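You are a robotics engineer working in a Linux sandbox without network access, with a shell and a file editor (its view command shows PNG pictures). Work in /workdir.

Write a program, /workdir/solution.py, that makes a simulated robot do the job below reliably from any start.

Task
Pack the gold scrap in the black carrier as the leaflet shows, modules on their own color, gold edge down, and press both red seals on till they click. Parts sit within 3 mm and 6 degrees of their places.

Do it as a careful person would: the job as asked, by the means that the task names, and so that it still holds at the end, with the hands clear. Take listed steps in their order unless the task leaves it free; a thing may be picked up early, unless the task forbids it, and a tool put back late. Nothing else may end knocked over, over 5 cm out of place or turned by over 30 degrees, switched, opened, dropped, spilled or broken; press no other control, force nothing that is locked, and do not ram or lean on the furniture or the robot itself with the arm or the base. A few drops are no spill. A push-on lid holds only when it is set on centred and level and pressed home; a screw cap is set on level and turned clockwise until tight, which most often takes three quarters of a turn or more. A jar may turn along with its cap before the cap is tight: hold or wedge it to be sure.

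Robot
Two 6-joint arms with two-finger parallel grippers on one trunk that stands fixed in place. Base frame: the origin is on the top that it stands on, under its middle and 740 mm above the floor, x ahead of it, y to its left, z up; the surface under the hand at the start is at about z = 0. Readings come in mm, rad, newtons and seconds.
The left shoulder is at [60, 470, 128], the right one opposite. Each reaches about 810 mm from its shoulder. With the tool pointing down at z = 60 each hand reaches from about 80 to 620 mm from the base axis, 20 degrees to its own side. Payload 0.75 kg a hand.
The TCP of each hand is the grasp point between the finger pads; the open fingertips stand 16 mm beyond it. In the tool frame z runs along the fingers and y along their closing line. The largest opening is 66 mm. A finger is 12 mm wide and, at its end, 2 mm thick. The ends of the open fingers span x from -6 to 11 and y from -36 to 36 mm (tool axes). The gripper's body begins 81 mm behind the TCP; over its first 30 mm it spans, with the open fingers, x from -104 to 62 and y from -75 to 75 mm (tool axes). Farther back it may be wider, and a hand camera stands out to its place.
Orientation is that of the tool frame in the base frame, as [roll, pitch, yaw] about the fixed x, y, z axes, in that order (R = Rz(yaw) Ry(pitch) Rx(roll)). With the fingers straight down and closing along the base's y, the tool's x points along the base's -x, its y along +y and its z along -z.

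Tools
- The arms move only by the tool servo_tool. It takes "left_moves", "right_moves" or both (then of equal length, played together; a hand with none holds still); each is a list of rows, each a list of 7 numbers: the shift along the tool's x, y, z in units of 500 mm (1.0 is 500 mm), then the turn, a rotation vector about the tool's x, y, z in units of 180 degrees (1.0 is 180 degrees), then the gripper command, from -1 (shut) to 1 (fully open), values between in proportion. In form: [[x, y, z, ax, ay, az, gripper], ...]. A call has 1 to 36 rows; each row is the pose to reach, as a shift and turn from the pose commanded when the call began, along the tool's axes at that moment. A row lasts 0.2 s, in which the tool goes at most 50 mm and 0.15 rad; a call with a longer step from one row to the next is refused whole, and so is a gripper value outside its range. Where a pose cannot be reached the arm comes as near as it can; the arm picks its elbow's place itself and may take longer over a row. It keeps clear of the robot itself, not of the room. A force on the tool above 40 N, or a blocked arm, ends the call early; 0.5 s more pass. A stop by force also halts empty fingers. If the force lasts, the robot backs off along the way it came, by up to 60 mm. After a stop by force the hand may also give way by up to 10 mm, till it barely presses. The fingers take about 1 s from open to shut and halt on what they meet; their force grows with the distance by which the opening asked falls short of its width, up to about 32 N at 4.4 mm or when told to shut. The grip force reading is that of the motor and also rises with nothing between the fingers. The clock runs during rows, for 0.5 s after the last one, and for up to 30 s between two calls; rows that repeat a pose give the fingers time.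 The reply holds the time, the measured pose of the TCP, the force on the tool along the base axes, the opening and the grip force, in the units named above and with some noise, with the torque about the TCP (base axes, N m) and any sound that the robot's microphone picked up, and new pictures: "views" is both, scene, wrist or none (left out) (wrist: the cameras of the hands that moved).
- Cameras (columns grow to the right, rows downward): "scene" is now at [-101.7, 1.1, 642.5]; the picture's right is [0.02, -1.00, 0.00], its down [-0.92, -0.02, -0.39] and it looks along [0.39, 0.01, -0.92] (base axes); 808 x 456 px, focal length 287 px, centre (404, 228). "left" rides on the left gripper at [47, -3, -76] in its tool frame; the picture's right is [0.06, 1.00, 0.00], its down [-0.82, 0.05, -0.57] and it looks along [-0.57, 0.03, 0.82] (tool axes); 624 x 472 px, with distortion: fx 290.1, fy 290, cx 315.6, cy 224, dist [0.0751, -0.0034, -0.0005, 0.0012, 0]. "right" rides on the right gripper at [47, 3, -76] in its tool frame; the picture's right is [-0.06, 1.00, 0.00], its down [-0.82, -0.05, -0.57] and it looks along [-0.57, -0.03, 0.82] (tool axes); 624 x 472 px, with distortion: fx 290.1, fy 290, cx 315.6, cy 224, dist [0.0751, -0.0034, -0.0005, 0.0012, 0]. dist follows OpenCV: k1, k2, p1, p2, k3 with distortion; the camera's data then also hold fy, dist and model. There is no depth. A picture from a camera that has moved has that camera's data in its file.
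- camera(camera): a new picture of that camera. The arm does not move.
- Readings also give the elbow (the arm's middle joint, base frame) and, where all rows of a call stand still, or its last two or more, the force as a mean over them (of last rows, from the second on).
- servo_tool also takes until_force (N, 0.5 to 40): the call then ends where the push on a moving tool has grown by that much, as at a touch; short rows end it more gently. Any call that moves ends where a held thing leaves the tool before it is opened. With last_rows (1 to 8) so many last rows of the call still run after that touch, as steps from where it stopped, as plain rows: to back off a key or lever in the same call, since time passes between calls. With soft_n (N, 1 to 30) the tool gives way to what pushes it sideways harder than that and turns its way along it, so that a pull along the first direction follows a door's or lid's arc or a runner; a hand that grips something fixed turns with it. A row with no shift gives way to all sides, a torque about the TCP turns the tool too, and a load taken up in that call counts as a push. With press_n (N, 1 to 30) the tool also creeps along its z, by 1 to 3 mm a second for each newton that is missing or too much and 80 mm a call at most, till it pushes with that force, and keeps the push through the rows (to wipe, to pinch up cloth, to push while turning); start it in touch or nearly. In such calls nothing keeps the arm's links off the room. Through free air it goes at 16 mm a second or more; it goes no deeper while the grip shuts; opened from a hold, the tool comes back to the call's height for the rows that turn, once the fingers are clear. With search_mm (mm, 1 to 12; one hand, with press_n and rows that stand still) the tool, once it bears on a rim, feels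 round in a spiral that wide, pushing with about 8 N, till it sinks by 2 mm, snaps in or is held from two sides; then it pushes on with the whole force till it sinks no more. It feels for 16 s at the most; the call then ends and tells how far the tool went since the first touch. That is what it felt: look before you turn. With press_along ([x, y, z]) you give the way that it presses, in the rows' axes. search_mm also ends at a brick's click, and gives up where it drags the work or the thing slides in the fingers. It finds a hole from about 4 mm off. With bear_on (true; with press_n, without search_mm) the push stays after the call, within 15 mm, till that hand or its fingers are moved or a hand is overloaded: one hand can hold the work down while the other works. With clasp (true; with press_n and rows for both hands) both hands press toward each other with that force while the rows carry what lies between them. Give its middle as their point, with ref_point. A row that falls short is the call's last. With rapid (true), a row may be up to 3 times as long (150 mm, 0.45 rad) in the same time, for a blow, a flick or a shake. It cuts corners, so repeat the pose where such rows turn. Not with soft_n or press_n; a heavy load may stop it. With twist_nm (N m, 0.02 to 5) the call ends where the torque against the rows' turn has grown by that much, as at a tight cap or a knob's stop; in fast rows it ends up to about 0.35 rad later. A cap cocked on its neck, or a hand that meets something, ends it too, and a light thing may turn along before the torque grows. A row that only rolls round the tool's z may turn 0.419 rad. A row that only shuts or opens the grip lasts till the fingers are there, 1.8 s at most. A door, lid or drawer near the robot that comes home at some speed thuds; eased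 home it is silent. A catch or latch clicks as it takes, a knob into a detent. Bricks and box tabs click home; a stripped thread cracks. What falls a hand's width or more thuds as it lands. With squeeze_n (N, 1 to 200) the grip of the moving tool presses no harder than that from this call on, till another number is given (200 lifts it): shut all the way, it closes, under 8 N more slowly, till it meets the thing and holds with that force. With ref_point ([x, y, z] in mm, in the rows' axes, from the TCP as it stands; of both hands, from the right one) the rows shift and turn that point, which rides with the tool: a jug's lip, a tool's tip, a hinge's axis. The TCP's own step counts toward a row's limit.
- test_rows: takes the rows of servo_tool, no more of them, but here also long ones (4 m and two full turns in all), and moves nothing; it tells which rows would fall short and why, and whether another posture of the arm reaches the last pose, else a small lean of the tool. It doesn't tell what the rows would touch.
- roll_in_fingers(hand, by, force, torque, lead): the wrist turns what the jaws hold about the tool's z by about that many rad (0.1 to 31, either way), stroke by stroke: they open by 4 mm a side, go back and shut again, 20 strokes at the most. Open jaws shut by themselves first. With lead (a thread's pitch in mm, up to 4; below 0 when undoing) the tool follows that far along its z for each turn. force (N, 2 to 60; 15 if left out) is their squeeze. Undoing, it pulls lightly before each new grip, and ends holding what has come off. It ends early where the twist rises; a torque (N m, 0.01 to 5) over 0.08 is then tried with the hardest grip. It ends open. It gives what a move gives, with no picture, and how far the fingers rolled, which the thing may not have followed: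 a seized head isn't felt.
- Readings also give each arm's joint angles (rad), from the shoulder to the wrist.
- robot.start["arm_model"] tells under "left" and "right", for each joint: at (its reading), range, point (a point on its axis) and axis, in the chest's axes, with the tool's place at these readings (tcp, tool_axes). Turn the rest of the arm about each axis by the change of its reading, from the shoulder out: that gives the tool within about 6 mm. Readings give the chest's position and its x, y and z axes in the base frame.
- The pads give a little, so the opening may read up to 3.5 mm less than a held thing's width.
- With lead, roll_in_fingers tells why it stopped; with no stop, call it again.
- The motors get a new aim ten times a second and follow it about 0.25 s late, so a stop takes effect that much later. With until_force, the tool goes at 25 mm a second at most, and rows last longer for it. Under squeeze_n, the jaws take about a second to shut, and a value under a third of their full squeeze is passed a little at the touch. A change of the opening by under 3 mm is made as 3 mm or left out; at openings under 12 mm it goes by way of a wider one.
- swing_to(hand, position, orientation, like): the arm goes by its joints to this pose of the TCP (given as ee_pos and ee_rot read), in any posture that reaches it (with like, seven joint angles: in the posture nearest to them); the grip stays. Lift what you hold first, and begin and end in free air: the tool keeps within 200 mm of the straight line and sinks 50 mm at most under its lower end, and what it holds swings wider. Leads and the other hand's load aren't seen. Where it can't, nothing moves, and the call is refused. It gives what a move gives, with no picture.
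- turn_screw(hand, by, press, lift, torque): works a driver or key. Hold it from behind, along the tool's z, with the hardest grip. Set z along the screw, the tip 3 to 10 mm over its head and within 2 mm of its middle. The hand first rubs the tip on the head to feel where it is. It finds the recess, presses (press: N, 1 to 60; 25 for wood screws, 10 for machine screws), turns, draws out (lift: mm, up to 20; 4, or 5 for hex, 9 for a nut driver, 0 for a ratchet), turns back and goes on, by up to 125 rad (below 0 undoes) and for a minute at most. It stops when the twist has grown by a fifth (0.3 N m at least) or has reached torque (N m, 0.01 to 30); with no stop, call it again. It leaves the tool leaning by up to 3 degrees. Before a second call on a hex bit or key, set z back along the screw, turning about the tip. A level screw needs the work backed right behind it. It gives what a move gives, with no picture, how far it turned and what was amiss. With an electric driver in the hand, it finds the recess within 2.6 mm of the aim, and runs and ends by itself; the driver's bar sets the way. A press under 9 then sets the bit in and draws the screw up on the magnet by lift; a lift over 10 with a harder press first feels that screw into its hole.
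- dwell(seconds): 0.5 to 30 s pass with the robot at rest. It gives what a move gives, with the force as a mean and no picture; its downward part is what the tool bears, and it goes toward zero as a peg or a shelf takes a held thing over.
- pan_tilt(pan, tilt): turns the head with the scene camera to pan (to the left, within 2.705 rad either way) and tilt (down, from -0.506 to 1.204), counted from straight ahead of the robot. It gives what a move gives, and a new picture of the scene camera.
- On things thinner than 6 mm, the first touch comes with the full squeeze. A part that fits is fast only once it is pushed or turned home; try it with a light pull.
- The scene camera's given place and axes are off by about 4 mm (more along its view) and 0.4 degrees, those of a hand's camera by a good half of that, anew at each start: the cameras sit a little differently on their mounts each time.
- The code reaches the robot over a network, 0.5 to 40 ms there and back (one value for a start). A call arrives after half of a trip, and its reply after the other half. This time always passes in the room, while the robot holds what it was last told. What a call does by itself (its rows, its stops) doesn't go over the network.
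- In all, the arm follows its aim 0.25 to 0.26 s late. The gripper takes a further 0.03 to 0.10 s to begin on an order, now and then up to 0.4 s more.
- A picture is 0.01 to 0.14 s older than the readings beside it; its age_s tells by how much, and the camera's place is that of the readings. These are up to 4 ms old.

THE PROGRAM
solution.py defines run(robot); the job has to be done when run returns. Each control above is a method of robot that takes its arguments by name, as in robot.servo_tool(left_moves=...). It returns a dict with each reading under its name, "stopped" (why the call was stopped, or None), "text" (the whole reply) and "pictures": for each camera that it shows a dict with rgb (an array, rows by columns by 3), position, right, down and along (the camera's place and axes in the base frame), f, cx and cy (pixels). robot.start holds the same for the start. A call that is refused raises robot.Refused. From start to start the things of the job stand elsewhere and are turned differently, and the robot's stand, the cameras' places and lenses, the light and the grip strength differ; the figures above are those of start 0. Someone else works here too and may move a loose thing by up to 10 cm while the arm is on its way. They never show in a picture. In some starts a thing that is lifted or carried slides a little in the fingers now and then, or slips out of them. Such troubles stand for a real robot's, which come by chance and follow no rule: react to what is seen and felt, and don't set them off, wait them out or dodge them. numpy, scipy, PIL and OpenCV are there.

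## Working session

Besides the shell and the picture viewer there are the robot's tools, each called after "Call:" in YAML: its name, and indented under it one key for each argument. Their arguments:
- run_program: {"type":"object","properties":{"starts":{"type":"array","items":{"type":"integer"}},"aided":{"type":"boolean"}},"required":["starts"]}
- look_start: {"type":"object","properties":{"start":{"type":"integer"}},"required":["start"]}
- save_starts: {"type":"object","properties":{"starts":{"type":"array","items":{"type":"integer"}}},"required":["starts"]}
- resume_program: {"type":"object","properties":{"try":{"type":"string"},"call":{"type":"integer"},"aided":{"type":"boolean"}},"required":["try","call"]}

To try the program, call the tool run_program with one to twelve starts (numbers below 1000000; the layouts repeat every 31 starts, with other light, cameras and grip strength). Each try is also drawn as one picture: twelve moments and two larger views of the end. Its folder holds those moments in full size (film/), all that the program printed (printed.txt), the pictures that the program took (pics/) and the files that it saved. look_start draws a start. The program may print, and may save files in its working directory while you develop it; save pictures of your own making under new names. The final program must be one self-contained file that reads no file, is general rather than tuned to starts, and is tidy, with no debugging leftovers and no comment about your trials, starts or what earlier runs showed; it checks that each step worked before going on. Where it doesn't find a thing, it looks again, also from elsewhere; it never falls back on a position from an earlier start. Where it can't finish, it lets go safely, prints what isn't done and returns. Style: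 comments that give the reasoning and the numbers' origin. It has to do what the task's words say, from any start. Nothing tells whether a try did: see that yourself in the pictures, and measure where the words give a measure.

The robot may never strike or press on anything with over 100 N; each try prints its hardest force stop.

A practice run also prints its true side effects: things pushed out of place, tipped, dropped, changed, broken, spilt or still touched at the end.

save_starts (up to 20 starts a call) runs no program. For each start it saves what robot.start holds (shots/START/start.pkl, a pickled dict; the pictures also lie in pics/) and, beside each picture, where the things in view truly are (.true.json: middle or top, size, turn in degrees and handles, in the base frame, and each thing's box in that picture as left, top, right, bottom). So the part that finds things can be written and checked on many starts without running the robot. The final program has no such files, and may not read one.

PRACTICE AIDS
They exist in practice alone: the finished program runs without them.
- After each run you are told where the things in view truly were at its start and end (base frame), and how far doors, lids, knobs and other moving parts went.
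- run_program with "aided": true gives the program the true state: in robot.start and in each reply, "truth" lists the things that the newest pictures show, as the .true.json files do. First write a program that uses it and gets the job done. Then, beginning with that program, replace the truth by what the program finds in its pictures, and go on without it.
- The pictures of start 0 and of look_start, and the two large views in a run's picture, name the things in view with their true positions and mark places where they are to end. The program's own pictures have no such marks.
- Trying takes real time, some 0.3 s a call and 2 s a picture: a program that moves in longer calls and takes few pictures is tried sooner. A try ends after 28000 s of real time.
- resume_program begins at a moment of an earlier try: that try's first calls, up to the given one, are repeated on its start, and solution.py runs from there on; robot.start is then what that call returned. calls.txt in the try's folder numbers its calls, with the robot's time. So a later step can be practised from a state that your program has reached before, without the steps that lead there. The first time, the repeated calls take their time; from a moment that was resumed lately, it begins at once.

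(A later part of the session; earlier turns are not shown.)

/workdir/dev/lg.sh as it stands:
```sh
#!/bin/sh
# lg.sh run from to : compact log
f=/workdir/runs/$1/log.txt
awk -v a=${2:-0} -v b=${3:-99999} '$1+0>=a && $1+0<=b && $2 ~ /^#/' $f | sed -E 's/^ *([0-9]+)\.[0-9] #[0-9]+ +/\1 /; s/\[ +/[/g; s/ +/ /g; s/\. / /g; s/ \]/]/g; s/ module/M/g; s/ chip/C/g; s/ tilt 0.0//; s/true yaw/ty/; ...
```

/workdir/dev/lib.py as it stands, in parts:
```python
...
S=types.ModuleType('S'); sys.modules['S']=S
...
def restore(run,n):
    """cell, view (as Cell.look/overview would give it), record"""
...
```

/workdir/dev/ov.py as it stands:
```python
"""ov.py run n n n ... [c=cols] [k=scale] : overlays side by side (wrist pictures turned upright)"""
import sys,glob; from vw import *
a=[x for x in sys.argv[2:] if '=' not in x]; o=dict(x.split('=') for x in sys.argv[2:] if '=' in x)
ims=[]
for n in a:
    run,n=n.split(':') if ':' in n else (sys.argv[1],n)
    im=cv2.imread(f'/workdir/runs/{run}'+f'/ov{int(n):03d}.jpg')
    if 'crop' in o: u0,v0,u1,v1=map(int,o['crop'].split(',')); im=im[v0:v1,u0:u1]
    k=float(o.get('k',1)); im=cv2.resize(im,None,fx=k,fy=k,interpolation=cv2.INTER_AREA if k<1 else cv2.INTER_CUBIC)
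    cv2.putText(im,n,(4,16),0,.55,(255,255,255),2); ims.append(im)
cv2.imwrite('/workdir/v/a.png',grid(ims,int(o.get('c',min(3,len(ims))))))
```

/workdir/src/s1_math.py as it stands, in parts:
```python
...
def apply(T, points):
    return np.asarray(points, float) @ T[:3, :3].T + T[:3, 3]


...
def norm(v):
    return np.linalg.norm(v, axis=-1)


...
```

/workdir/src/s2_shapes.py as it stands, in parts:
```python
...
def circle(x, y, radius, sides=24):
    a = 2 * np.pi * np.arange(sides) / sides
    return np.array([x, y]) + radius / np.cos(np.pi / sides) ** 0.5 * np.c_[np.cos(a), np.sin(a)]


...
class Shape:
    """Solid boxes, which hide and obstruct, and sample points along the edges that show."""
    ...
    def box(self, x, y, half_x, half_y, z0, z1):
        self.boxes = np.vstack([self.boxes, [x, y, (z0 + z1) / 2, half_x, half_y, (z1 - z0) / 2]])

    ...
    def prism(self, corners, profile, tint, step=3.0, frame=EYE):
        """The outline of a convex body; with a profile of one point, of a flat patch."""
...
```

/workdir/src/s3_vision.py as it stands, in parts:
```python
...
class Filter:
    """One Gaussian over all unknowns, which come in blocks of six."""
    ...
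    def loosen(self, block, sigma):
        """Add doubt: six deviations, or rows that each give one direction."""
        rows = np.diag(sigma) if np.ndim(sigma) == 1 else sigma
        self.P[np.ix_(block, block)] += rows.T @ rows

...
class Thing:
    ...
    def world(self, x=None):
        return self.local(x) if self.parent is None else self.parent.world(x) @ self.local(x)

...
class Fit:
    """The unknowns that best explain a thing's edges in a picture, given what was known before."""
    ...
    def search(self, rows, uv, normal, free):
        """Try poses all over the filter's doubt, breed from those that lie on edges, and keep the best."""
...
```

View /workdir/v/a.png

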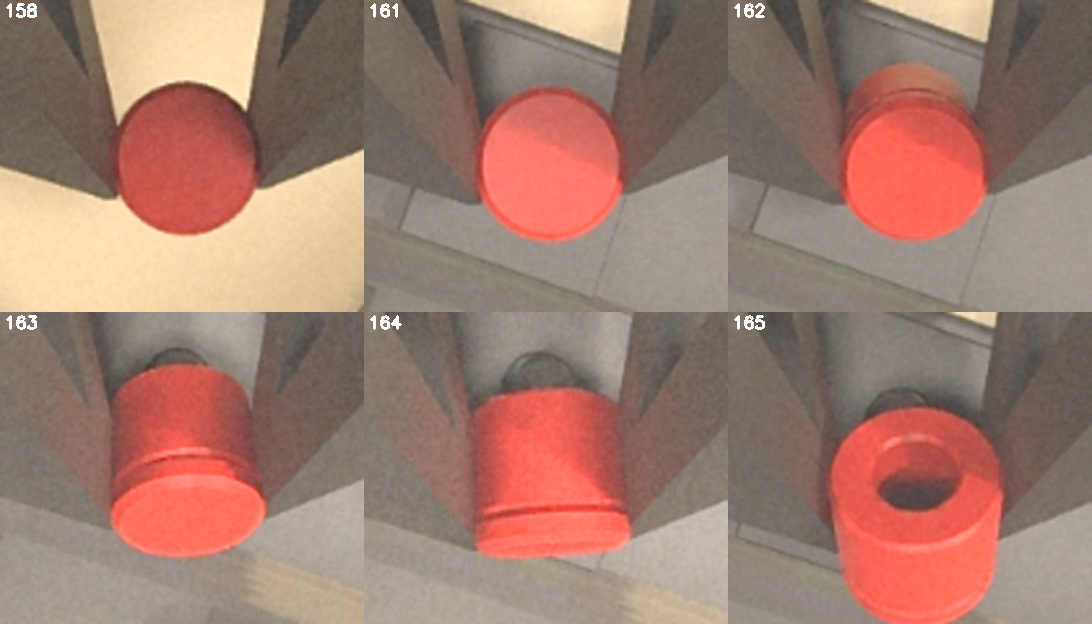

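```bash
cd /workdir/dev; W=190 ./lg.sh 018_start13 362 440 | grep -v "misfit" | head -50
```

```text
363 approach r miss [0.05 0.02 -3.67 -3.82 0.27 3.32] lead [-5 -1 2 -1 -6 -6.] q2 1.55
363 look 102 left
363 look 103 right
363 ok carrier0 98/100e4.3s0.8 [211.6 -62.8 -0.1] yaw -89.3 tilt 0.1 ERR [0.5 -2.8 -0.1] ty -89.0 tilt 0
363 ok carrier0 121/125e8.5s1.1 [211.6 -62.8 -0.1] yaw -89.3 tilt 0.1 ERR [0.6 -2.8 -0.1] ty -89.0 tilt 0
363 ok blueM0 105/105e4.9s1.6 [205.6 -64.7 37.2] yaw -179.1 tilt 3.8 nudge [-0.49 0.11 -0.92 0.14 -0.17 -0.02] ERR [0.6 -2.7 0.1] ty 91.0 tilt 4
367 approach r miss [-0.04 -0.41 -0.4 -0.54 1.49 -0.62] lead [-6 -8 0 1 -1 -3.] q2 1.55
367 look 104 left
367 look 105 right
367 ok carrier0 92/93e4.0s1.3 [211.6 -62.9 -0.1] yaw -89.3 tilt 0.1 ERR [0.6 -1.9 -0.1] ty -89.0 tilt 0
367 ok carrier0 115/122e7.7s1.4 [211.6 -63 -0.1] yaw -89.3 tilt 0.1 ERR [0.5 -1.9 -0.1] ty -89.0 tilt 0
367 ok blueM0 100/106e3.5s0.4 [208.6 -64.8 34.1] yaw -179.5 tilt 4.0 nudge [-0.46 0.09 -0.88 0.17 -0.14 -0.01] ERR [0.6 -1.7 0] ty 91.0 tilt 4
370 approach r miss [-0.19 -0.39 -0.85 -0.65 -3.23 -0.38] lead [-6 -8 -1 0 -1 -3.] q2 1.56
370 look 106 left
370 look 107 right
370 ok carrier0 90/91e4.0s0.6 [211.6 -63 -0.1] yaw -89.3 tilt 0.1 ERR [1.5 -1.9 -0.1] ty -89.0 tilt 0
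370 ok carrier0 117/122e7.6s1.7 [211.6 -63 -0.1] yaw -89.3 tilt 0.1 ERR [1.5 -2 -0.1] ty -89.0 tilt 0
370 ok blueM0 101/106e3.5s0.5 [208.5 -65 33.5] yaw -179.4 tilt 3.7 nudge [-0.46 0.08 -1 0.22 -0.07 0.01] ERR [0.5 -2 -0.5] ty 91.0 tilt 4
374 approach r miss [0.44 0.28 0.97 -1.85 1.47 -3.25] lead [-6 -8 -4 2 2 -5.] q2 1.55
374 look 108 left
374 look 109 right
374 ok carrier0 86/97e3.2s1.6 86/96e3.2s0.6 [211.6 -63.1 -0.1] yaw -89.3 tilt 0.1 ERR [1.5 -1.1 -0.1] ty -89.0 tilt 0
374 ok carrier0 116/122e7.6s0.9 [211.5 -63.1 -0.1] yaw -89.3 tilt 0.1 ERR [1.5 -1.1 -0.1] ty -89.0 tilt 0
374 ok blueM0 44/92e0.7s2.8 52/98e0.6s1.7 54/97e1.0s1.7 46/86e0.9s2.8 [211.2 -64.5 32.7] yaw -179.6 tilt 1.1 nudge [1.63 0.1 1.42 0.31 5.03 -0.02] ERR [0.9 -1.5 0.7] ty 91.0 tilt 0
377 approach r miss [0.8 -0.27 -0.01 2.08 -2.41 -0.87] lead [-6 -8 -1 2 -1 -6.] q2 1.52
377 look 110 left
377 look 111 right
377 ok carrier0 92/93e3.8s0.4 [211.5 -63.1 -0.1] yaw -89.3 tilt 0.1 ERR [1.5 -1.1 -0.1] ty -89.0 tilt 0
377 ok carrier0 116/122e7.5s1.3 [211.5 -63.2 -0.1] yaw -89.4 tilt 0.1 ERR [1.5 -1.2 -0.1] ty -89.0 tilt 0
377 ok blueM0 103/106e3.7s1.7 [209.2 -64.9 34] yaw -179.3 tilt 4.3 nudge [1.5 0.12 1.69 0.4 4.62 -0.04] ERR [1.3 -1.9 -0.1] ty 91.0 tilt 5
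380 !! servo_tool stopped in row 6 (right hand): the held thing left the tool; the commanded pose is now the measured one []
380 TROUBLE the right arm was stopped: stopped in row 6 (right hand): the held thing left the tool; the commanded pose is now the measured one
380 regroup
380 TROUBLE the blueM has slipped out
380 PACK blueM0 [0 0 8.] yaw 90.0
380 find blueM0 [200.15 -64.47 68.92]
380 park left
389 look 112 right
389 ok blueM0 0/0e0.0s0.0 39/73e0.5s0.6 12/67e-1.7s0.3 41/59e1.4s0.5 [235.4 -194.7 7.6] yaw 0.3 tilt 59.8 ERR [59.6 -137.7 -21.9] ty 90.0 tilt 12
389 confirm blueM0 <<run_path>.View object at 0x7f26913019f0>
401 look 113 right
401 ok blueM0 37/38e-0.1s1.3 [229.6 -204.7 -8.2] yaw 0.8 tilt 61.7 ERR [53.8 -147.9 -38.1] ty 90.0 tilt 12
401 TROUBLE no hand can bring the blueM to its place
401 regroup
401 PACK blueM0 [0 0 8.] yaw 90.0
401 find blueM0 [229.76 -217.94 -1.11]
403 look 114 right
403 ok blueM0 28/123e-0.8s2.0 22/53e0.4s1.1 40/109e-0.3s2.2 54/72e2.9s2.2 [138.6 -43.6 -4.8] yaw -13.6 tilt 12.4 ERR [-37.4 29.6 -27.1] ty 90.0 tilt 12
403 confirm blueM0 <<run_path>.View object at 0x7f2693525d10>
417 look 115 right
```

```bash
cd /workdir/dev; W=190 ./lg.sh 018_start25 66 150 | grep -v "look" | head -70
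```

```text
67 approach r miss [-1.27 -0.03 0.48 1.07 3.65 3.33] lead [3 -1 -1 3 1 -1.] q2 2.42
69 grip r 0 -> 2.9 F 28.0
71 insert right [-100 0 8.] yaw 90.0
83 ok carrier0 359/359e18.2s1.6 [279.9 -98.1 -0] yaw 171.6 ERR [-2.1 5.9 -0] ty 171.0 tilt 0
83 ok carrier0 254/276e12.6s2.4 [279.7 -98.3 -0] yaw 171.5 ERR [-2.3 5.7 -0] ty 171.0 tilt 0
83 ok greenM2 100/107e4.5s0.4 [377.1 -115.9 72.4] yaw -98.4 tilt 4.3 nudge [-0.18 0.01 -0.58 0.04 0.18 -0] ERR [-1.7 6.2 -0.6] ty 171.0 tilt 5
86 approach r miss [-2.69 -3.86 -7.34 -17.62 17.83 -1.61] lead [3 1 -2 1 -2 2.] q2 1.22
86 ok carrier0 336/336e18.1s0.5 [279.8 -98.4 -0] yaw 171.5 ERR [-2.2 5.6 -0] ty 171.0 tilt 0
86 ok carrier0 193/195e11.4s0.9 [279.8 -98.4 -0] yaw 171.5 ERR [-2.2 5.6 -0] ty 171.0 tilt 0
86 ok greenM2 68/103e2.3s2.5 77/108e2.3s1.3 65/87e2.5s1.3 55/75e2.6s2.6 [372.9 -123.1 34.1] yaw -98.5 tilt 5.2 nudge [-0.13 0.07 -0.6 0.11 0.28 -0.02] ERR [-1.7 6.2 -1] ty 171.0 tilt 5
89 approach r miss [0.34 -0.31 -1.28 -1.45 3.23 -0.92] lead [4 -8 -14 -2 -6 3.] q2 1.20
89 ok carrier0 333/333e17.9s0.5 [279.8 -98.4 -0] yaw 171.5 ERR [-2.2 5.6 -0] ty 171.0 tilt 0
89 ok carrier0 171/175e11.2s0.9 [279.8 -98.4 -0] yaw 171.5 ERR [-2.2 5.6 -0] ty 171.0 tilt 0
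89 ok greenM2 65/103e2.0s2.5 73/105e2.2s1.3 60/92e2.0s1.3 54/81e2.4s2.6 [376.7 -116.6 33.5] yaw -98.6 tilt 4.3 nudge [-0.14 0.1 -0.59 0.15 0.16 -0.02] ERR [-2.1 5.5 -0.5] ty 171.0 tilt 4
93 ok carrier0 338/343e16.6s0.2 [279.7 -98.4 -0] yaw 171.4 ERR [-2.3 5.6 -0] ty 171.0 tilt 0
93 ok carrier0 141/144e12.8s1.3 [279.8 -98.4 -0] yaw 171.4 ERR [-2.2 5.6 -0] ty 171.0 tilt 0
93 ok greenM2 64/91e2.8s3.0 76/96e3.1s2.0 65/95e1.8s2.0 62/97e2.1s3.1 [381.9 -104 16.9] yaw -98.7 tilt 8.7 nudge [2.69 0.05 2.21 0.21 7.38 -0.01] ERR [-1.8 5.9 -0.3] ty 171.0 tilt 8
93 misfit [3.2 9.4 9] z [-1 -1 19 18.9] F [-1.6, -2.6, 15.6] w 2.9 aim-q [-2.2 -5.7 -16.6]
93 approach r miss [3.33 9.37 0 0 0 -3.34] lead [5 -10 -13 -3 -7 4.] q2 1.30
96 TROUBLE the greenM does not go down into its place
96 regroup
96 PACK greenM2 [-100 0 8.] yaw 90.0
96 insert right [-100 0 8.] yaw 90.0
99 ok carrier0 372/372e18.1s0.8 [279.7 -98.4 -0] yaw 171.4 ERR [-2.3 5.6 -0] ty 171.0 tilt 0
99 ok carrier0 341/360e15.6s1.1 [279.6 -98.6 -0] yaw 171.4 ERR [-2.4 5.4 -0] ty 171.0 tilt 0
99 ok greenM2 106/106e5.6s0.9 [380.5 -120.1 78.3] yaw -98.4 tilt 3.6 nudge [2.5 0 2.13 0.24 7.25 0.04] ERR [-1.5 5.9 -0.7] ty 171.0 tilt 4
102 approach r miss [2.05 -1.9 1.33 5.03 -4.01 3.12] lead [2 -20 -3 -3 -17 -1.] q2 1.07
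102 ok carrier0 367/367e17.7s0.5 [279.6 -98.6 -0] yaw 171.4 ERR [-2.4 5.4 -0] ty 171.0 tilt 0
102 ok carrier0 239/242e12.1s1.0 [279.6 -98.6 -0] yaw 171.4 ERR [-2.4 5.4 -0] ty 171.0 tilt 0
102 ok greenM2 97/103e5.1s0.5 [378.4 -121.1 42.4] yaw -98.4 tilt 3.8 nudge [2.39 0.02 2.19 0.29 7.16 0.02] ERR [-1.5 5.9 -0.6] ty 171.0 tilt 4
106 approach r miss [1.16 3.47 3.11 17.39 -13.55 -0.04] lead [7 -12 -12 -1 -9 6.] q2 1.06
108 approach r miss [-1.26 -0.82 -0.62 -3.8 -1.36 -0.92] lead [5 -8 -11 -1 0 4.] q2 1.07
111 approach r miss [0.65 -2.22 -1.98 -1.92 1.05 -0.82] lead [4 -6 -17 0 1 2.] q2 1.07
114 approach r miss [-0.26 -0.86 -0.44 -2.02 5.2 2.08] lead [6 -5 -21 1 4 2.] q2 1.06
114 ok carrier0 349/349e17.7s0.4 [279.6 -98.6 -0] yaw 171.4 ERR [-2.4 5.4 -0] ty 171.0 tilt 0
114 ok carrier0 196/202e11.3s0.8 [279.6 -98.6 -0] yaw 171.4 ERR [-2.4 5.4 -0] ty 171.0 tilt 0
114 ok greenM2 49/94e0.6s2.6 67/98e2.0s1.4 59/91e1.8s1.3 59/82e1.5s2.5 [376 -117.7 34.7] yaw -98.5 tilt 4.2 nudge [2.4 0.05 2.23 0.32 7.25 0.02] ERR [-1.7 5.4 -0.3] ty 171.0 tilt 4
118 approach r miss [0.27 0.28 0.13 -4.48 1.64 0.98] lead [6 -5 -21 0 3 4.] q2 1.05
118 ok carrier0 350/350e17.7s0.3 [279.6 -98.6 -0] yaw 171.4 ERR [-2.4 5.4 -0] ty 171.0 tilt 0
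118 ok carrier0 191/207e9.8s0.5 [279.6 -98.6 -0] yaw 171.4 ERR [-2.4 5.4 -0] ty 171.0 tilt 0
118 ok greenM2 57/93e1.5s2.5 66/97e1.8s1.3 65/92e2.1s1.4 63/83e2.5s2.6 [377.1 -116.4 34.9] yaw -98.6 tilt 4.3 nudge [2.03 0.06 2.24 0.35 7.1 0.02] ERR [-1.8 4.7 -0.1] ty 171.0 tilt 4
121 ok carrier0 339/346e16.3s0.3 [279.5 -98.6 -0] yaw 171.4 ERR [-2.5 5.4 -0] ty 171.0 tilt 0
121 ok carrier0 135/138e11.3s0.7 [279.5 -98.6 -0] yaw 171.4 ERR [-2.5 5.4 -0] ty 171.0 tilt 0
121 ok greenM2 66/90e2.8s3.1 75/93e3.0s2.1 70/93e2.2s2.0 67/97e1.3s3.1 [381 -104.3 17] yaw -98.6 tilt 8.6 nudge [5.49 0.04 4.6 0.44 14.46 0.02] ERR [-1.6 5.5 -0.2] ty 171.0 tilt 8
121 misfit [2.6 9.3 9] z [-0.9 -0.9 18.8 18.8] F [-2.5, -2.8, 17.6] w 2.9 aim-q [-1.3 -5.6 -16.7]
121 approach r miss [2.64 9.25 0 0 0 -0.98] lead [6 -7 -17 0 -1 5.] q2 1.15
124 TROUBLE the greenM does not go down into its place
124 regroup
124 PACK greenM2 [-100 0 8.] yaw 90.0
124 insert right [-100 0 8.] yaw 90.0
127 ok carrier0 376/376e18.0s1.3 [279.5 -98.5 -0] yaw 171.4 ERR [-2.5 5.5 -0] ty 171.0 tilt 0
127 ok carrier0 381/397e16.8s1.1 [279.4 -98.7 -0] yaw 171.4 ERR [-2.6 5.3 -0] ty 171.0 tilt 0
127 ok greenM2 99/102e5.3s0.8 [378.6 -115.1 78] yaw -99.0 tilt 3.5 nudge [5.34 -0.02 4.53 0.47 14.29 0.05] ERR [-2.3 5.8 -1.1] ty 171.0 tilt 4
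130 approach r miss [0.32 -1.75 1.02 8.11 -4.1 3.32] lead [2 -17 -7 0 -11 2.] q2 0.92
130 ok carrier0 371/371e17.5s0.3 [279.4 -98.7 -0] yaw 171.4 ERR [-2.6 5.3 -0] ty 171.0 tilt 0
130 ok carrier0 269/280e11.8s0.7 [279.4 -98.7 -0] yaw 171.4 ERR [-2.6 5.3 -0] ty 171.0 tilt 0
130 ok greenM2 59/88e1.8s2.6 72/98e2.2s1.3 68/88e2.4s1.3 64/80e1.8s2.5 [376.5 -120.8 42] yaw -98.5 tilt 3.6 nudge [5.32 -0.01 4.56 0.49 14.24 0.05] ERR [-2.4 5.1 -1.1] ty 172.0 tilt 4
134 approach r miss [-0.19 -0.71 0.13 -5.48 -0.05 -4.46] lead [5 -1 -27 -1 8 5.] q2 0.88
134 ok carrier0 353/353e17.7s0.2 [279.4 -98.7 -0] yaw 171.4 ERR [-2.6 5.3 -0] ty 171.0 tilt 0
134 ok carrier0 213/219e8.2s0.6 [279.4 -98.7 -0] yaw 171.4 ERR [-2.6 5.3 -0] ty 171.0 tilt 0
134 ok greenM2 46/94e0.2s2.6 58/97e1.2s1.3 73/89e2.6s1.3 65/83e1.7s2.5 [376.2 -117.8 35.2] yaw -98.9 tilt 4.4 nudge [5.25 0.01 4.48 0.52 14.17 0.05] ERR [-2.6 5.3 -0.8] ty 171.0 tilt 4
138 ok carrier0 320/322e15.5s2.1 [280.3 -96.3 -0] yaw 172.0 ERR [-2.7 5.7 -0] ty 172.0 tilt 0
138 ok carrier0 118/125e7.3s1.0 [280.3 -96.2 -0] yaw 172.0 ERR [-2.7 5.8 -0] ty 172.0 tilt 0
138 ok greenM2 60/96e1.8s2.6 67/93e2.6s1.5 68/95e2.0s1.2 65/93e1.4s2.4 [379.3 -110.5 7.5] yaw -98.4 tilt 0.6 nudge [5.55 0.01 4.4 0.63 14.26 0.07] ERR [-1.8 5.6 -0.5] ty 172.0 tilt 0
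138 misfit [0 -0.3 -0.5] z [-0.3 -0.3 -0.7 -0.7] F [1.0, -0.3, 10.8] w 2.9 aim-q [-0.5 -3.3 -3.4]
138 release right
141 grip r 16 -> 16.0 F 0.0
144 grip r 66 -> 66.0 F 0.1
144 ok carrier0 321/323e15.9s0.4 [280.2 -96.4 -0] yaw 172.0 ERR [-2.8 5.6 -0] ty 172.0 tilt 0
144 ok carrier0 316/342e13.5s0.8 [280.1 -96.6 -0] yaw 172.0 ERR [-2.9 5.4 -0] ty 172.0 tilt 0
```

```bash
cd /workdir/dev; W=190 ./lg.sh 018_start7 112 131 | grep -v "look" | tail -16; echo; for r in ../runs/018_*; do echo -n "$r: "; awk '/PACK/{k=$4} /misfit/&&/ w /&&(k=="green"||k=="blue"){sub(/.*misfit/,""); sub(/F \[.*/,""); printf "%s |", $0}' $r/log.txt | sed -E 's/ +/ /g; s/\[ /[/g; s/\. / /g'; echo; done
```

```text
121 ok carrier0 335/336e17.9s0.2 [227.5 19.5 0.1] yaw 97.8 ERR [-4.5 0.5 0.1] ty 98.0 tilt 0
121 ok carrier0 174/174e12.8s0.5 [227.5 19.5 0.1] yaw 97.8 ERR [-4.5 0.5 0.1] ty 98.0 tilt 0
121 ok greenM2 101/106e3.1s0.4 [235.7 -77.8 34.4] yaw -172.2 tilt 4.2 nudge [-0.28 -0.06 0.07 0.42 0.13 0.07] ERR [-5.2 0.3 -0.7] ty 98.0 tilt 4
124 approach r miss [1.1 -0.05 -0.03 0.49 -1.43 2.15] lead [-5 -9 0 -2 -6 -6.] q2 1.52
124 ok carrier0 335/336e18.0s0.2 [227.5 19.5 0.1] yaw 97.8 ERR [-4.5 0.5 0.1] ty 98.0 tilt 0
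124 ok carrier0 177/186e12.3s0.5 [227.5 19.5 0.1] yaw 97.8 ERR [-4.5 0.5 0.1] ty 98.0 tilt 0
124 ok greenM2 100/106e3.1s0.1 [236.5 -78.5 34.4] yaw -172.1 tilt 4.0 nudge [-0.31 -0.06 0.07 0.44 0.11 0.06] ERR [-5.5 0.6 -0.7] ty 98.0 tilt 4
128 ok carrier0 333/334e17.9s0.3 [227.4 19.7 0.1] yaw 97.7 ERR [-4.6 0.7 0.1] ty 98.0 tilt 0
128 ok carrier0 144/145e12.8s0.7 [227.4 19.7 0.1] yaw 97.7 ERR [-4.6 0.8 0.1] ty 98.0 tilt 0
128 ok greenM2 68/103e1.7s2.5 81/104e1.7s1.4 67/105e1.2s1.5 62/91e1.9s2.7 [243 -72 25.6] yaw -172.1 tilt 1.9 nudge [-0.8 -0.04 -1.47 0.43 -1.03 0.08] ERR [-4.9 1.5 -0.4] ty 98.0 tilt 0
128 misfit [2.2 7.4 17.4] z [17.3 17.3 17.6 17.6] F [-3.2, -4.7, 25.9] w 2.9 aim-q [-2.3 -6.4 -20.5]
128 approach r miss [2.19 7.45 0 0 0 3.33] lead [-4 -9 0 -1 -5 -5.] q2 1.58
130 TROUBLE the greenM does not go down into its place
130 regroup
130 PACK greenM2 [-100 0 8.] yaw 90.0
130 insert right [-100 0 8.] yaw 90.0

../runs/018_start0:  [-0.8 -0.2 0.5] z [-0.1 -0.1 1.1 1.1] | [-0.7 -0.6 2.7] z [2.1 2.1 3.4 3.4] | [-0.3 -0.5 0.2] z [0.9 0.9 -0.6 -0.6] | [-0.5 -0.8 0.1] z [0.8 0.8 -0.6 -0.6] | [-0.3 -0.7 -0.4] z [-0.2 -0.2 -0.6 -0.6] | [0 -0.1 -0.3] z [0.2 0.2 -0.9 -0.9] |
../runs/018_start1:  [0.6 0.5 9.5] z [10.5 10.5 8.6 8.6] | [0.7 0.6 8.2] z [9 9 7.3 7.3] | [-0.2 -0.2 9.2] z [10.2 10.2 8.2 8.2] | [0.6 -0.9 0.1] z [0.1 0.1 0.1 0.1] | [0.1 0.3 9.3] z [10.7 10.7 8 8 ] | [0.1 0.7 9.3] z [10.7 10.7 8 8 ] |
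../runs/018_start13:  [-0.5 -0.7 0.1] z [0.5 0.5 -0.2 -0.2] | [0.3 -0.5 -0.5] z [-0.4 -0.4 -0.5 -0.5] | [0 -0.7 -0.5] z [-0.7 -0.7 -0.2 -0.2] | [-0.1 -0.4 -0.6] z [-0.6 -0.6 -0.5 -0.5] | [-0 -0.4 -0.4] z [-0.3 -0.3 -0.5 -0.5] | [-0.3 0.2 -0.6] z [-0.3 -0.3 -0.9 -0.9] |
../runs/018_start21:  [0.2 -0.3 -0.2] z [-0.5 -0.5 0.1 0.1] | [-0.4 -0.5 8.3] z [9.5 9.5 7.1 7.1] | [-0.6 -0.8 3.9] z [2.9 2.9 4.9 4.9] | [-0.1 -0.5 5.2] z [6.2 6.2 4.1 4.1] | [-0.3 -0.7 0.6] z [1.6 1.6 -0.3 -0.3] | [-0.4 -0.5 1.5] z [0.7 0.7 2.2 2.2] |
../runs/018_start25:  [3.2 9.4 9 ] z [-1 -1 19 18.9] | [2.6 9.3 9 ] z [-0.9 -0.9 18.8 18.8] | [-0 -0.3 -0.5] z [-0.3 -0.3 -0.7 -0.7] | [0.2 0.1 -0.3] z [-0.3 -0.3 -0.4 -0.4] | [0.6 0.7 -0.7] z [-0.3 -0.3 -1.1 -1.1] | [-0.8 0 0.3] z [0.9 0.9 -0.2 -0.2] | [-0.6 0.5 0.1] z [-0.5 -0.5 0.6 0.6] | [0.3 -0.9 -0.9] z [0 0 -1.9 -1.9] |
../runs/018_start4:  [-0.6 0.3 -0.5] z [-0.9 -0.9 -0.1 -0.1] | [-0 0 0.] z [0.3 0.3 -0.3 -0.3] | [-0.7 -0.7 0.5] z [0.8 0.8 0.1 0.2] | [-0.6 -0.7 0.5] z [1.3 1.3 -0.3 -0.3] | [-0.4 0.1 0.6] z [0.1 0.1 1.1 1.1] | [-0.3 -0.5 0 ] z [-0.7 -0.7 0.8 0.8] |
../runs/018_start7:  [2.2 7.4 17.4] z [17.3 17.3 17.6 17.6] | [-0.2 0.5 -0.6] z [-0.4 -0.4 -0.7 -0.7] | [-0.3 -0.3 -0.3] z [0.1 0.1 -0.8 -0.8] | [-0.1 -0.3 0.1] z [0.8 0.8 -0.6 -0.6] | [-0.2 -0.3 0.1] z [0.8 0.8 -0.6 -0.6] | [-0.1 -0.2 0.2] z [0.6 0.6 -0.3 -0.3] | [-0.3 -0.3 0 ] z [-0.2 -0.3 0.3 0.4] |
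../runs/018_start8:  [-0.4 0.4 -0.4] z [-0.5 -0.5 -0.3 -0.3] | [-0 -0.4 0.1] z [0.6 0.6 -0.3 -0.3] | [-0.4 -0.2 -0.1] z [-0.5 -0.5 0.3 0.3] | [-0.5 0.4 0.3] z [0.8 0.8 -0.3 -0.3] | [-0.1 0.6 0.3] z [0.7 0.7 -0.1 -0.1] | [0.6 0.4 -0.6] z [-0.6 -0.6 -0.6 -0.6] |
```

```bash
cd /workdir/dev; W=190 ./lg.sh 018_start13 416 470 | grep -v "misfit\|approach" | head -30; python3 ov.py 018_start13 112 113 114 115 116 117 k=0.6 c=3
```

```text
417 look 115 right
417 FAIL blueM0 9/60e-1.1s2.4 0/32e-1.2s0.0 [138.6 -43.6 -4.8] yaw -13.6 tilt 12.4 ERR [-37.4 29.6 -27.1] ty 90.0 tilt 12
419 look 116 right
419 ok blueM0 0/2e0.0s0.0 49/50e2.9s2.4 49/50e2.9s2.4 [186.1 -75.5 35.5] yaw -2.9 tilt 7.9 ERR [11.8 -6.7 13.3] ty 90.0 tilt 12
419 confirm blueM0 <<run_path>.View object at 0x7f26935244b0>
422 look 117 right
422 ok blueM0 46/60e2.4s2.3 45/62e2.2s1.6 [174.8 -67.6 20.7] yaw -0.7 tilt 13.5 ERR [1.7 0.4 -1.7] ty 90.0 tilt 12
422 take right blueM0 G([-32 0 19.] z [0 0 -1.] x [-1 0 -0.]) [-0.01 -0.13 0.99]
430 look 118 right
430 ok blueM0 40/60e2.4s0.9 50/71e2.5s0.5 [174.5 -68 20.5] yaw -0.8 tilt 12.8 ERR [1.4 0.4 -1.9] ty 90.0 tilt 12
432 grip r 16 -> 16.3 F 0.0
439 grip r 0 -> 2.9 F 32.8
441 insert right [0 0 8.] yaw -90.0
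455 look 119 left
455 look 120 right
455 ok carrier0 198/236e8.8s0.9 199/237e8.7s0.5 [211.8 -63.4 -0.1] yaw -89.4 tilt 0.1 ERR [1.8 -1.3 -0.1] ty -89.0 tilt 0
455 ok carrier0 202/205e13.4s1.5 [211.8 -63.6 -0.1] yaw -89.4 tilt 0.1 ERR [1.8 -1.6 -0.1] ty -89.0 tilt 0
455 ok blueM0 63/98e0.9s3.7 66/115e0.3s3.4 52/96e0.2s4.0 46/85e0.2s4.9 [207.8 -64.1 60.4] yaw -179.1 tilt 3.3 nudge [3.07 -0.02 13.38 0.02 7.74 0.01] ERR [1 -2.1 -0.7] ty -89.0 tilt 3
459 look 121 left
459 look 122 right
459 ok carrier0 94/99e3.9s1.3 [211.8 -63.6 -0.1] yaw -89.4 tilt 0.1 ERR [1.8 -1.6 -0.1] ty -89.0 tilt 0
459 ok carrier0 163/175e12.0s0.9 [211.9 -63.7 -0.1] yaw -89.4 tilt 0.1 ERR [1.8 -1.6 -0.1] ty -89.0 tilt 0
459 ok blueM0 114/115e4.4s0.5 [203.1 -64.4 40.4] yaw -179.2 tilt 4.4 nudge [3 -0.02 13.3 0.11 7.71 -0.01] ERR [1.2 -1.4 0.4] ty -89.0 tilt 5
463 look 123 left
463 look 124 right
463 ok carrier0 86/90e3.6s0.7 [211.9 -63.7 -0.1] yaw -89.4 tilt 0.1 ERR [1.8 -1.6 -0.1] ty -89.0 tilt 0
463 ok carrier0 134/144e8.7s1.2 [211.9 -63.7 -0.1] yaw -89.4 tilt 0.1 ERR [1.8 -1.6 -0.1] ty -89.0 tilt 0
463 ok blueM0 61/113e0.5s2.5 76/114e0.9s1.3 72/100e1.3s1.3 62/88e1.7s2.6 [208.1 -65 33.2] yaw -179.6 tilt 3.7 nudge [2.91 -0.07 13.37 0.2 7.87 -0.01] ERR [1.1 -1.9 0.1] ty -89.0 tilt 4
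467 look 125 left
467 look 126 right
```

View /workdir/v/a.png

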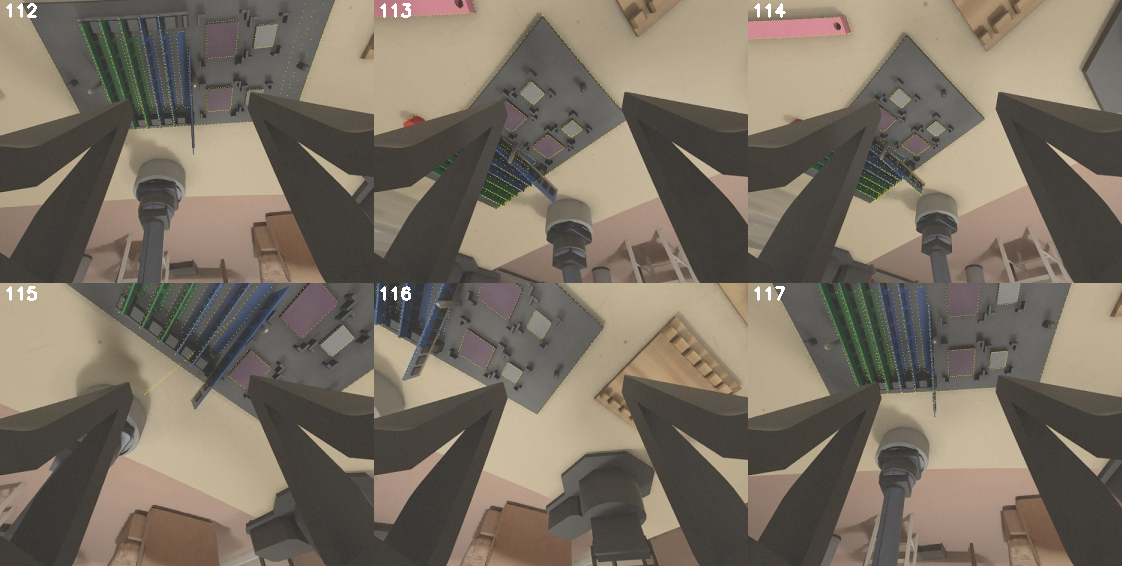

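```bash
cd /workdir/dev; W=180 ./lg.sh 018_start25 815 895 | grep -v "misfit\|approach" | head -40; echo ======; W=180 ./lg.sh 018_start13 796 825 | grep -v "misfit\|approach"; echo ======; W=180 ./lg.sh 018_start4 676 705 | grep -v "misfit\|approach"; echo =====; W=180 ./lg.sh 018_start8 1054 1070 | grep -v "misfit"
```

```text
816 grip r 0 -> 16.7 F 28.2
818 look 165 right
818 ok seal0 17/17e2.8s1.4 18/18e2.8s0.7 [503.3 -265.2 55.2] yaw -3.7 tilt 0.9 nudge [1.28 -0.09 -1.5 0.01 0.66 -0] ERR [-0.6 5.9 1.5] ty -146.0 tilt 0
818 insert right [-152 0 13.2] yaw -67.5
824 look 166 right
824 FAIL carrier0 27/42e1.3s2.1 29/42e1.4s0.7 [280.7 -91.6 -0] yaw 173.0 tilt 0.1 ERR [-2.3 3.4 -0] ty 173.0 tilt 0
824 TROUBLE the carrier is not where it was
824 regroup
824 PACK seal0 [-152 0 13.2] yaw 0.0
824 find carrier0 [280.74 -91.63 3.99]
824 park right
834 look 167 scene
834 ok carrier0 92/92e2.1s0.1 92/92e2.1s0.1 [280.4 -89.6 -0] yaw 173.3 ERR [-2.6 5.4 -0] ty 173.0 tilt 0
834 insert right [-152 0 13.2] yaw -67.5
843 look 168 right
843 ok carrier0 29/42e1.3s1.5 30/42e1.4s0.9 [280.7 -89.6 0] yaw 173.3 ERR [-2.3 5.4 0] ty 173.0 tilt 0
843 ok seal0 16/17e2.5s2.3 17/17e2.8s1.0 [432.5 -109.1 65.9] yaw 105.4 tilt 0.2 nudge [1.89 -0.07 -1.87 -0.01 0.85 0] ERR [-4.5 5.9 0.2] ty -33.0 tilt 1
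846 look 169 right
846 FAIL carrier0 25/42e1.3s0.6 27/42e1.3s0.4 [280.7 -89.6 0] yaw 173.3 ERR [-2.3 5.4 0] ty 173.0 tilt 0
846 TROUBLE the carrier is not where it was
846 regroup
848 PACK seal0 [-152 0 13.2] yaw 0.0
848 find carrier0 [280.7 -89.6 4.02]
848 park right
858 look 170 scene
858 ok carrier0 92/92e2.1s0.2 92/92e2.1s0.2 [280.5 -89.6 -0] yaw 173.3 ERR [-2.5 5.4 -0] ty 173.0 tilt 0
858 insert right [-152 0 13.2] yaw -67.5
866 look 171 right
866 ok carrier0 29/42e1.4s1.3 28/42e1.3s1.1 [280.7 -89.6 0] yaw 173.3 ERR [-2.3 5.4 0] ty 173.0 tilt 0
866 ok seal0 16/17e2.5s0.9 17/17e2.8s0.7 [430.2 -109 68.6] yaw 105.5 tilt 0.2 nudge [2.06 -0.05 -2.09 -0.01 1.13 0] ERR [-3.7 6.1 -0.1] ty -33.0 tilt 2
869 look 172 right
869 FAIL carrier0 27/42e1.3s0.9 28/42e1.3s0.3 [280.7 -89.6 0] yaw 173.3 ERR [-2.3 5.4 0] ty 173.0 tilt 0
869 TROUBLE the carrier is not where it was
869 regroup
871 PACK seal0 [-152 0 13.2] yaw 0.0
871 find carrier0 [280.67 -89.57 4.03]
871 park right
881 look 173 scene
881 ok carrier0 92/92e2.1s0.4 92/92e2.1s0.4 [280.5 -89.6 -0] yaw 173.3 ERR [-2.5 5.4 -0] ty 173.0 tilt 0
881 insert right [-152 0 13.2] yaw -67.5
======
805 look 194 right
805 FAIL seal0 12/24e0.8s1.3 9/24e0.3s1.0 [579.6 -328.3 0] yaw 0.2 ERR [0.6 -2.3 -0.7] ty -114.0 tilt 0
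805 TROUBLE the seal is not where it was
805 regroup
807 PACK seal0 [152 0 13.2] yaw 0.0
807 find seal0 [579.65 -328.34 8.3]
807 park left
816 look 195 right
816 ok seal0 25/26e2.5s0.4 25/26e2.5s0.4 [581.2 -329 0] yaw 0.1 ERR [2.2 -3 -0.7] ty -114.0 tilt 0
816 confirm seal0 <<run_path>.View object at 0x7f269132b2f0>
819 look 196 right
819 ok seal0 31/31e2.8s0.8 [579.7 -327.9 2.9] yaw -0.2 ERR [0.7 -1.9 2.2] ty -114.0 tilt 0
819 take right seal0 G([0 0 10.] z [0.19 0.46 -0.87] x [0.33 0.8 0.5]) [0 0 1.]
======
685 look 133 left
685 FAIL bar0 0/97e-1.5s0.0 48/102e-0.5s1.9 [355.4 52.1 -0] yaw -75.5 ERR [23.4 -48.9 -0.2] ty -74.0 tilt 0
685 TROUBLE the bar is not where it was
685 regroup
685 PACK bar0 [-50 0 38.] yaw 0.0
685 find bar0 [355.39 52.06 7.79]
687 look 134 left
687 ok bar0 96/96e3.3s0.4 96/96e3.3s0.4 [331 99 -0.] yaw -75.1 ERR [-1 -2 -0.2] ty -74.0 tilt 0
687 confirm bar0 <<run_path>.View object at 0x7f240e955950>
692 look 135 left
692 ok bar0 121/121e5.3s0.7 [331.4 99.1 -0.8] yaw -75.1 ERR [-0.6 -1.9 -1] ty -74.0 tilt 0
692 take left bar0 G([0 0 4.] z [0 0 -1.] x [-1 0 -0.]) [0 0 1.]
695 look 136 left
695 ok bar0 97/97e3.2s0.9 [331 98.9 -0.7] yaw -75.1 ERR [-1 -2.1 -0.9] ty -74.0 tilt 0
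696 grip l 34 -> 33.5 F 0.1
704 grip l 0 -> 14.9 F 26.1
=====
1054 TROUBLE the seal does not go down into its place
1054 regroup
1055 set_down right [440 0 0.] yaw 90.0
1059 look 203 right
1059 ok seal1 17/23e1.5s0.4 16/23e1.5s0.3 [436.7 -1.9 57.2] yaw 89.9 tilt 0.7 nudge [2.32 -0.64 -5.4 0.37 18.91 -0.21] ERR [0.8 1.1 -0.5] ty 179.0 tilt 91
1062 !! servo_tool None ['the right wrist leant on something, up to 15 N']
1062 approach r miss [-1.59 1.79 13.36 16.22 -7.32 -1.02] lead [6 -7 1 2 6 4.] q2 1.37
1064 !! servo_tool None ['the right wrist leant on something, up to 25 N']
1064 approach r miss [1.9 3.89 20.54 38.84 -15.98 -6.44] lead [2 13 -1 -3 1 9.] q2 1.35
1067 !! servo_tool None ['the right wrist leant on something, up to 28 N']
1067 approach r miss [3.16 1.87 19.46 28.64 -13.44 -5.49] lead [1 25 5 -4 -3 7.] q2 1.36
1069 !! servo_tool None ['the right wrist leant on something, up to 33 N', 'hardest press of base, trunk or arm so far: 33 N']
1069 approach r miss [4.87 1.24 19.46 35.88 -16.15 -7.03] lead [3 37 8 -5 -5 10.] q2 1.36
```

```bash
cd /workdir/dev; python3 ov.py 018_start25 169 018_start13:194 018_start8:203 018_start8:175 k=0.9 c=2
```

```text
(no output)
```

View /workdir/v/a.png

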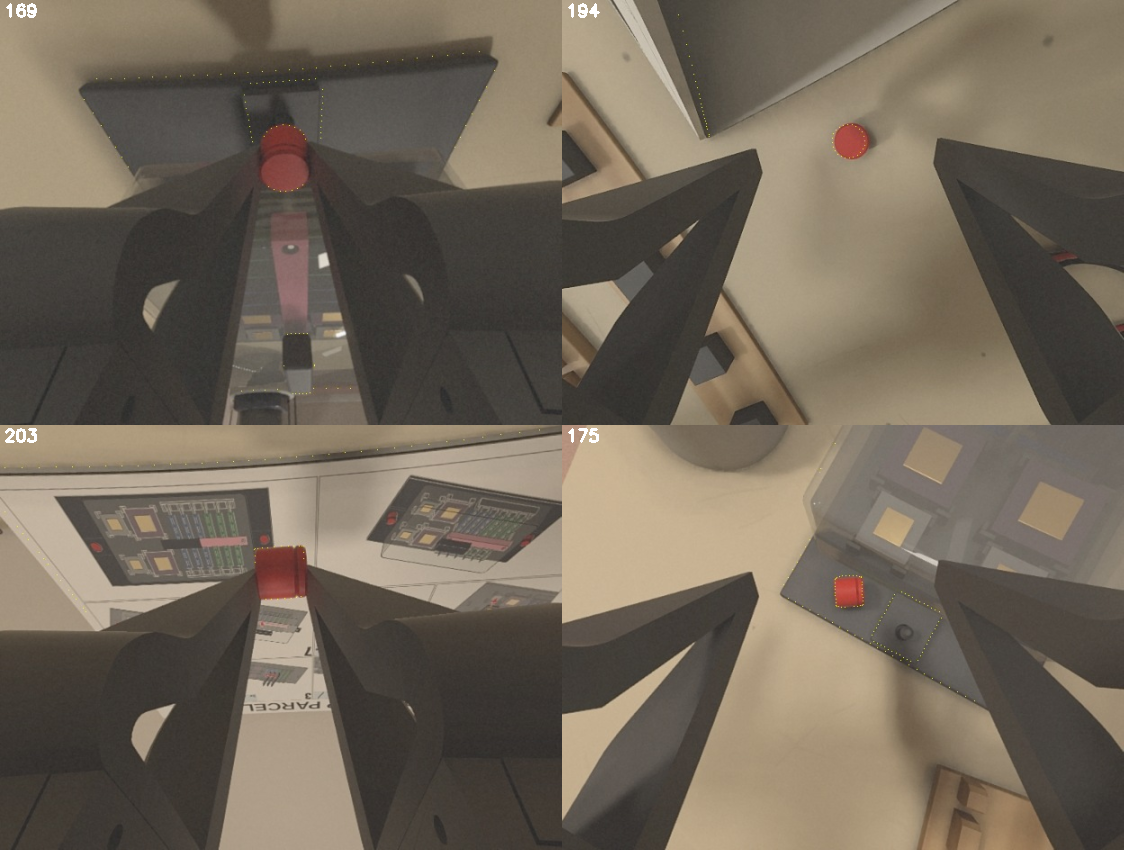

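```bash
cd /workdir/dev; cat ed.py; cat > t25.py <<'E'
# seal radius: height error of held seals
from lib import *
import re
cases=[]
for f in sorted(glob.glob('/workdir/runs/018_*/log.txt')):
    run=f.split('/')[-2]; n=None; k=0
    for l in open(f):
        m=re.search(r'look (\d+)',l)
        if m: n=int(m.group(1))
        if 'TROUBLE' in l and 'left the tool' in l and run.endswith('t8'): break
        if re.search(r'ok +seal.*nudge.*tilt [012]$',l.strip()):
            k+=1
            if k%3==1: cases.append((run,n))
def shape(r,h,ch):
    s=S.Shape((1.13, 0.07, -0.74), (0, 0, 0.7 * h), 20, 15, 1, 0.3, 0.7)
    s.box(0,0,r-1,r-1,0,h); s.prism(S.circle(0,0,r),[(0,0),(0,h-ch),(ch,h)] if ch else [(0,0),(0,h)],S.RED,2.5); return s
st=[restore(*c) for c in cases]
for r,h,ch in ((8.6,16.6,0),(8.8,17,0),(8.9,17,0),(9,17,0),(8.9,17,0.7),(9,17,0.7)):
    out=[]
    for c,v,d in st:
        t=d['arm'].held; t.shape=shape(r,h,ch); k=S.Filter(c.kalman); k.loosen(t.block,np.array([2,.1,5,.001,.03,.001]))
        f=S.Fit(k,v,t,c.things); P=S.apply(t.world(f.x),[0,0,h/2])
        o=min((o for o in d['truth'] if o['name']=='press seal'),key=lambda o:S.norm(P-o['centre']))
        out.append([P[2]-o['centre'][2],f.hits/f.expected])
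    out=np.array(out); print(r,h,ch,'z err',out[:,0].mean().round(1),out[:,0].std().round(1),'share',out[:,1].mean().round(2),len(out))
E
python3 t25.py
```

```text
def sub(f,a,b):
    f='/workdir/src/'+f; s=open(f).read(); assert s.count(a)==1,(f,a,s.count(a)); open(f,'w').write(s.replace(a,b))
def between(f,a,b,new):
    f='/workdir/src/'+f; s=open(f).read(); i=s.index(a); j=s.index(b,i) if b else len(s); open(f,'w').write(s[:i]+new+s[j:])
8.6 16.6 0 z err 0.9 1.5 share 0.98 31
8.8 17 0 z err -1.0 1.5 share 0.99 31
8.9 17 0 z err -1.7 1.4 share 0.99 31
9 17 0 z err -2.3 1.3 share 0.99 31
8.9 17 0.7 z err -0.4 1.1 share 0.99 31
9 17 0.7 z err -1.0 1.1 share 0.98 31
```

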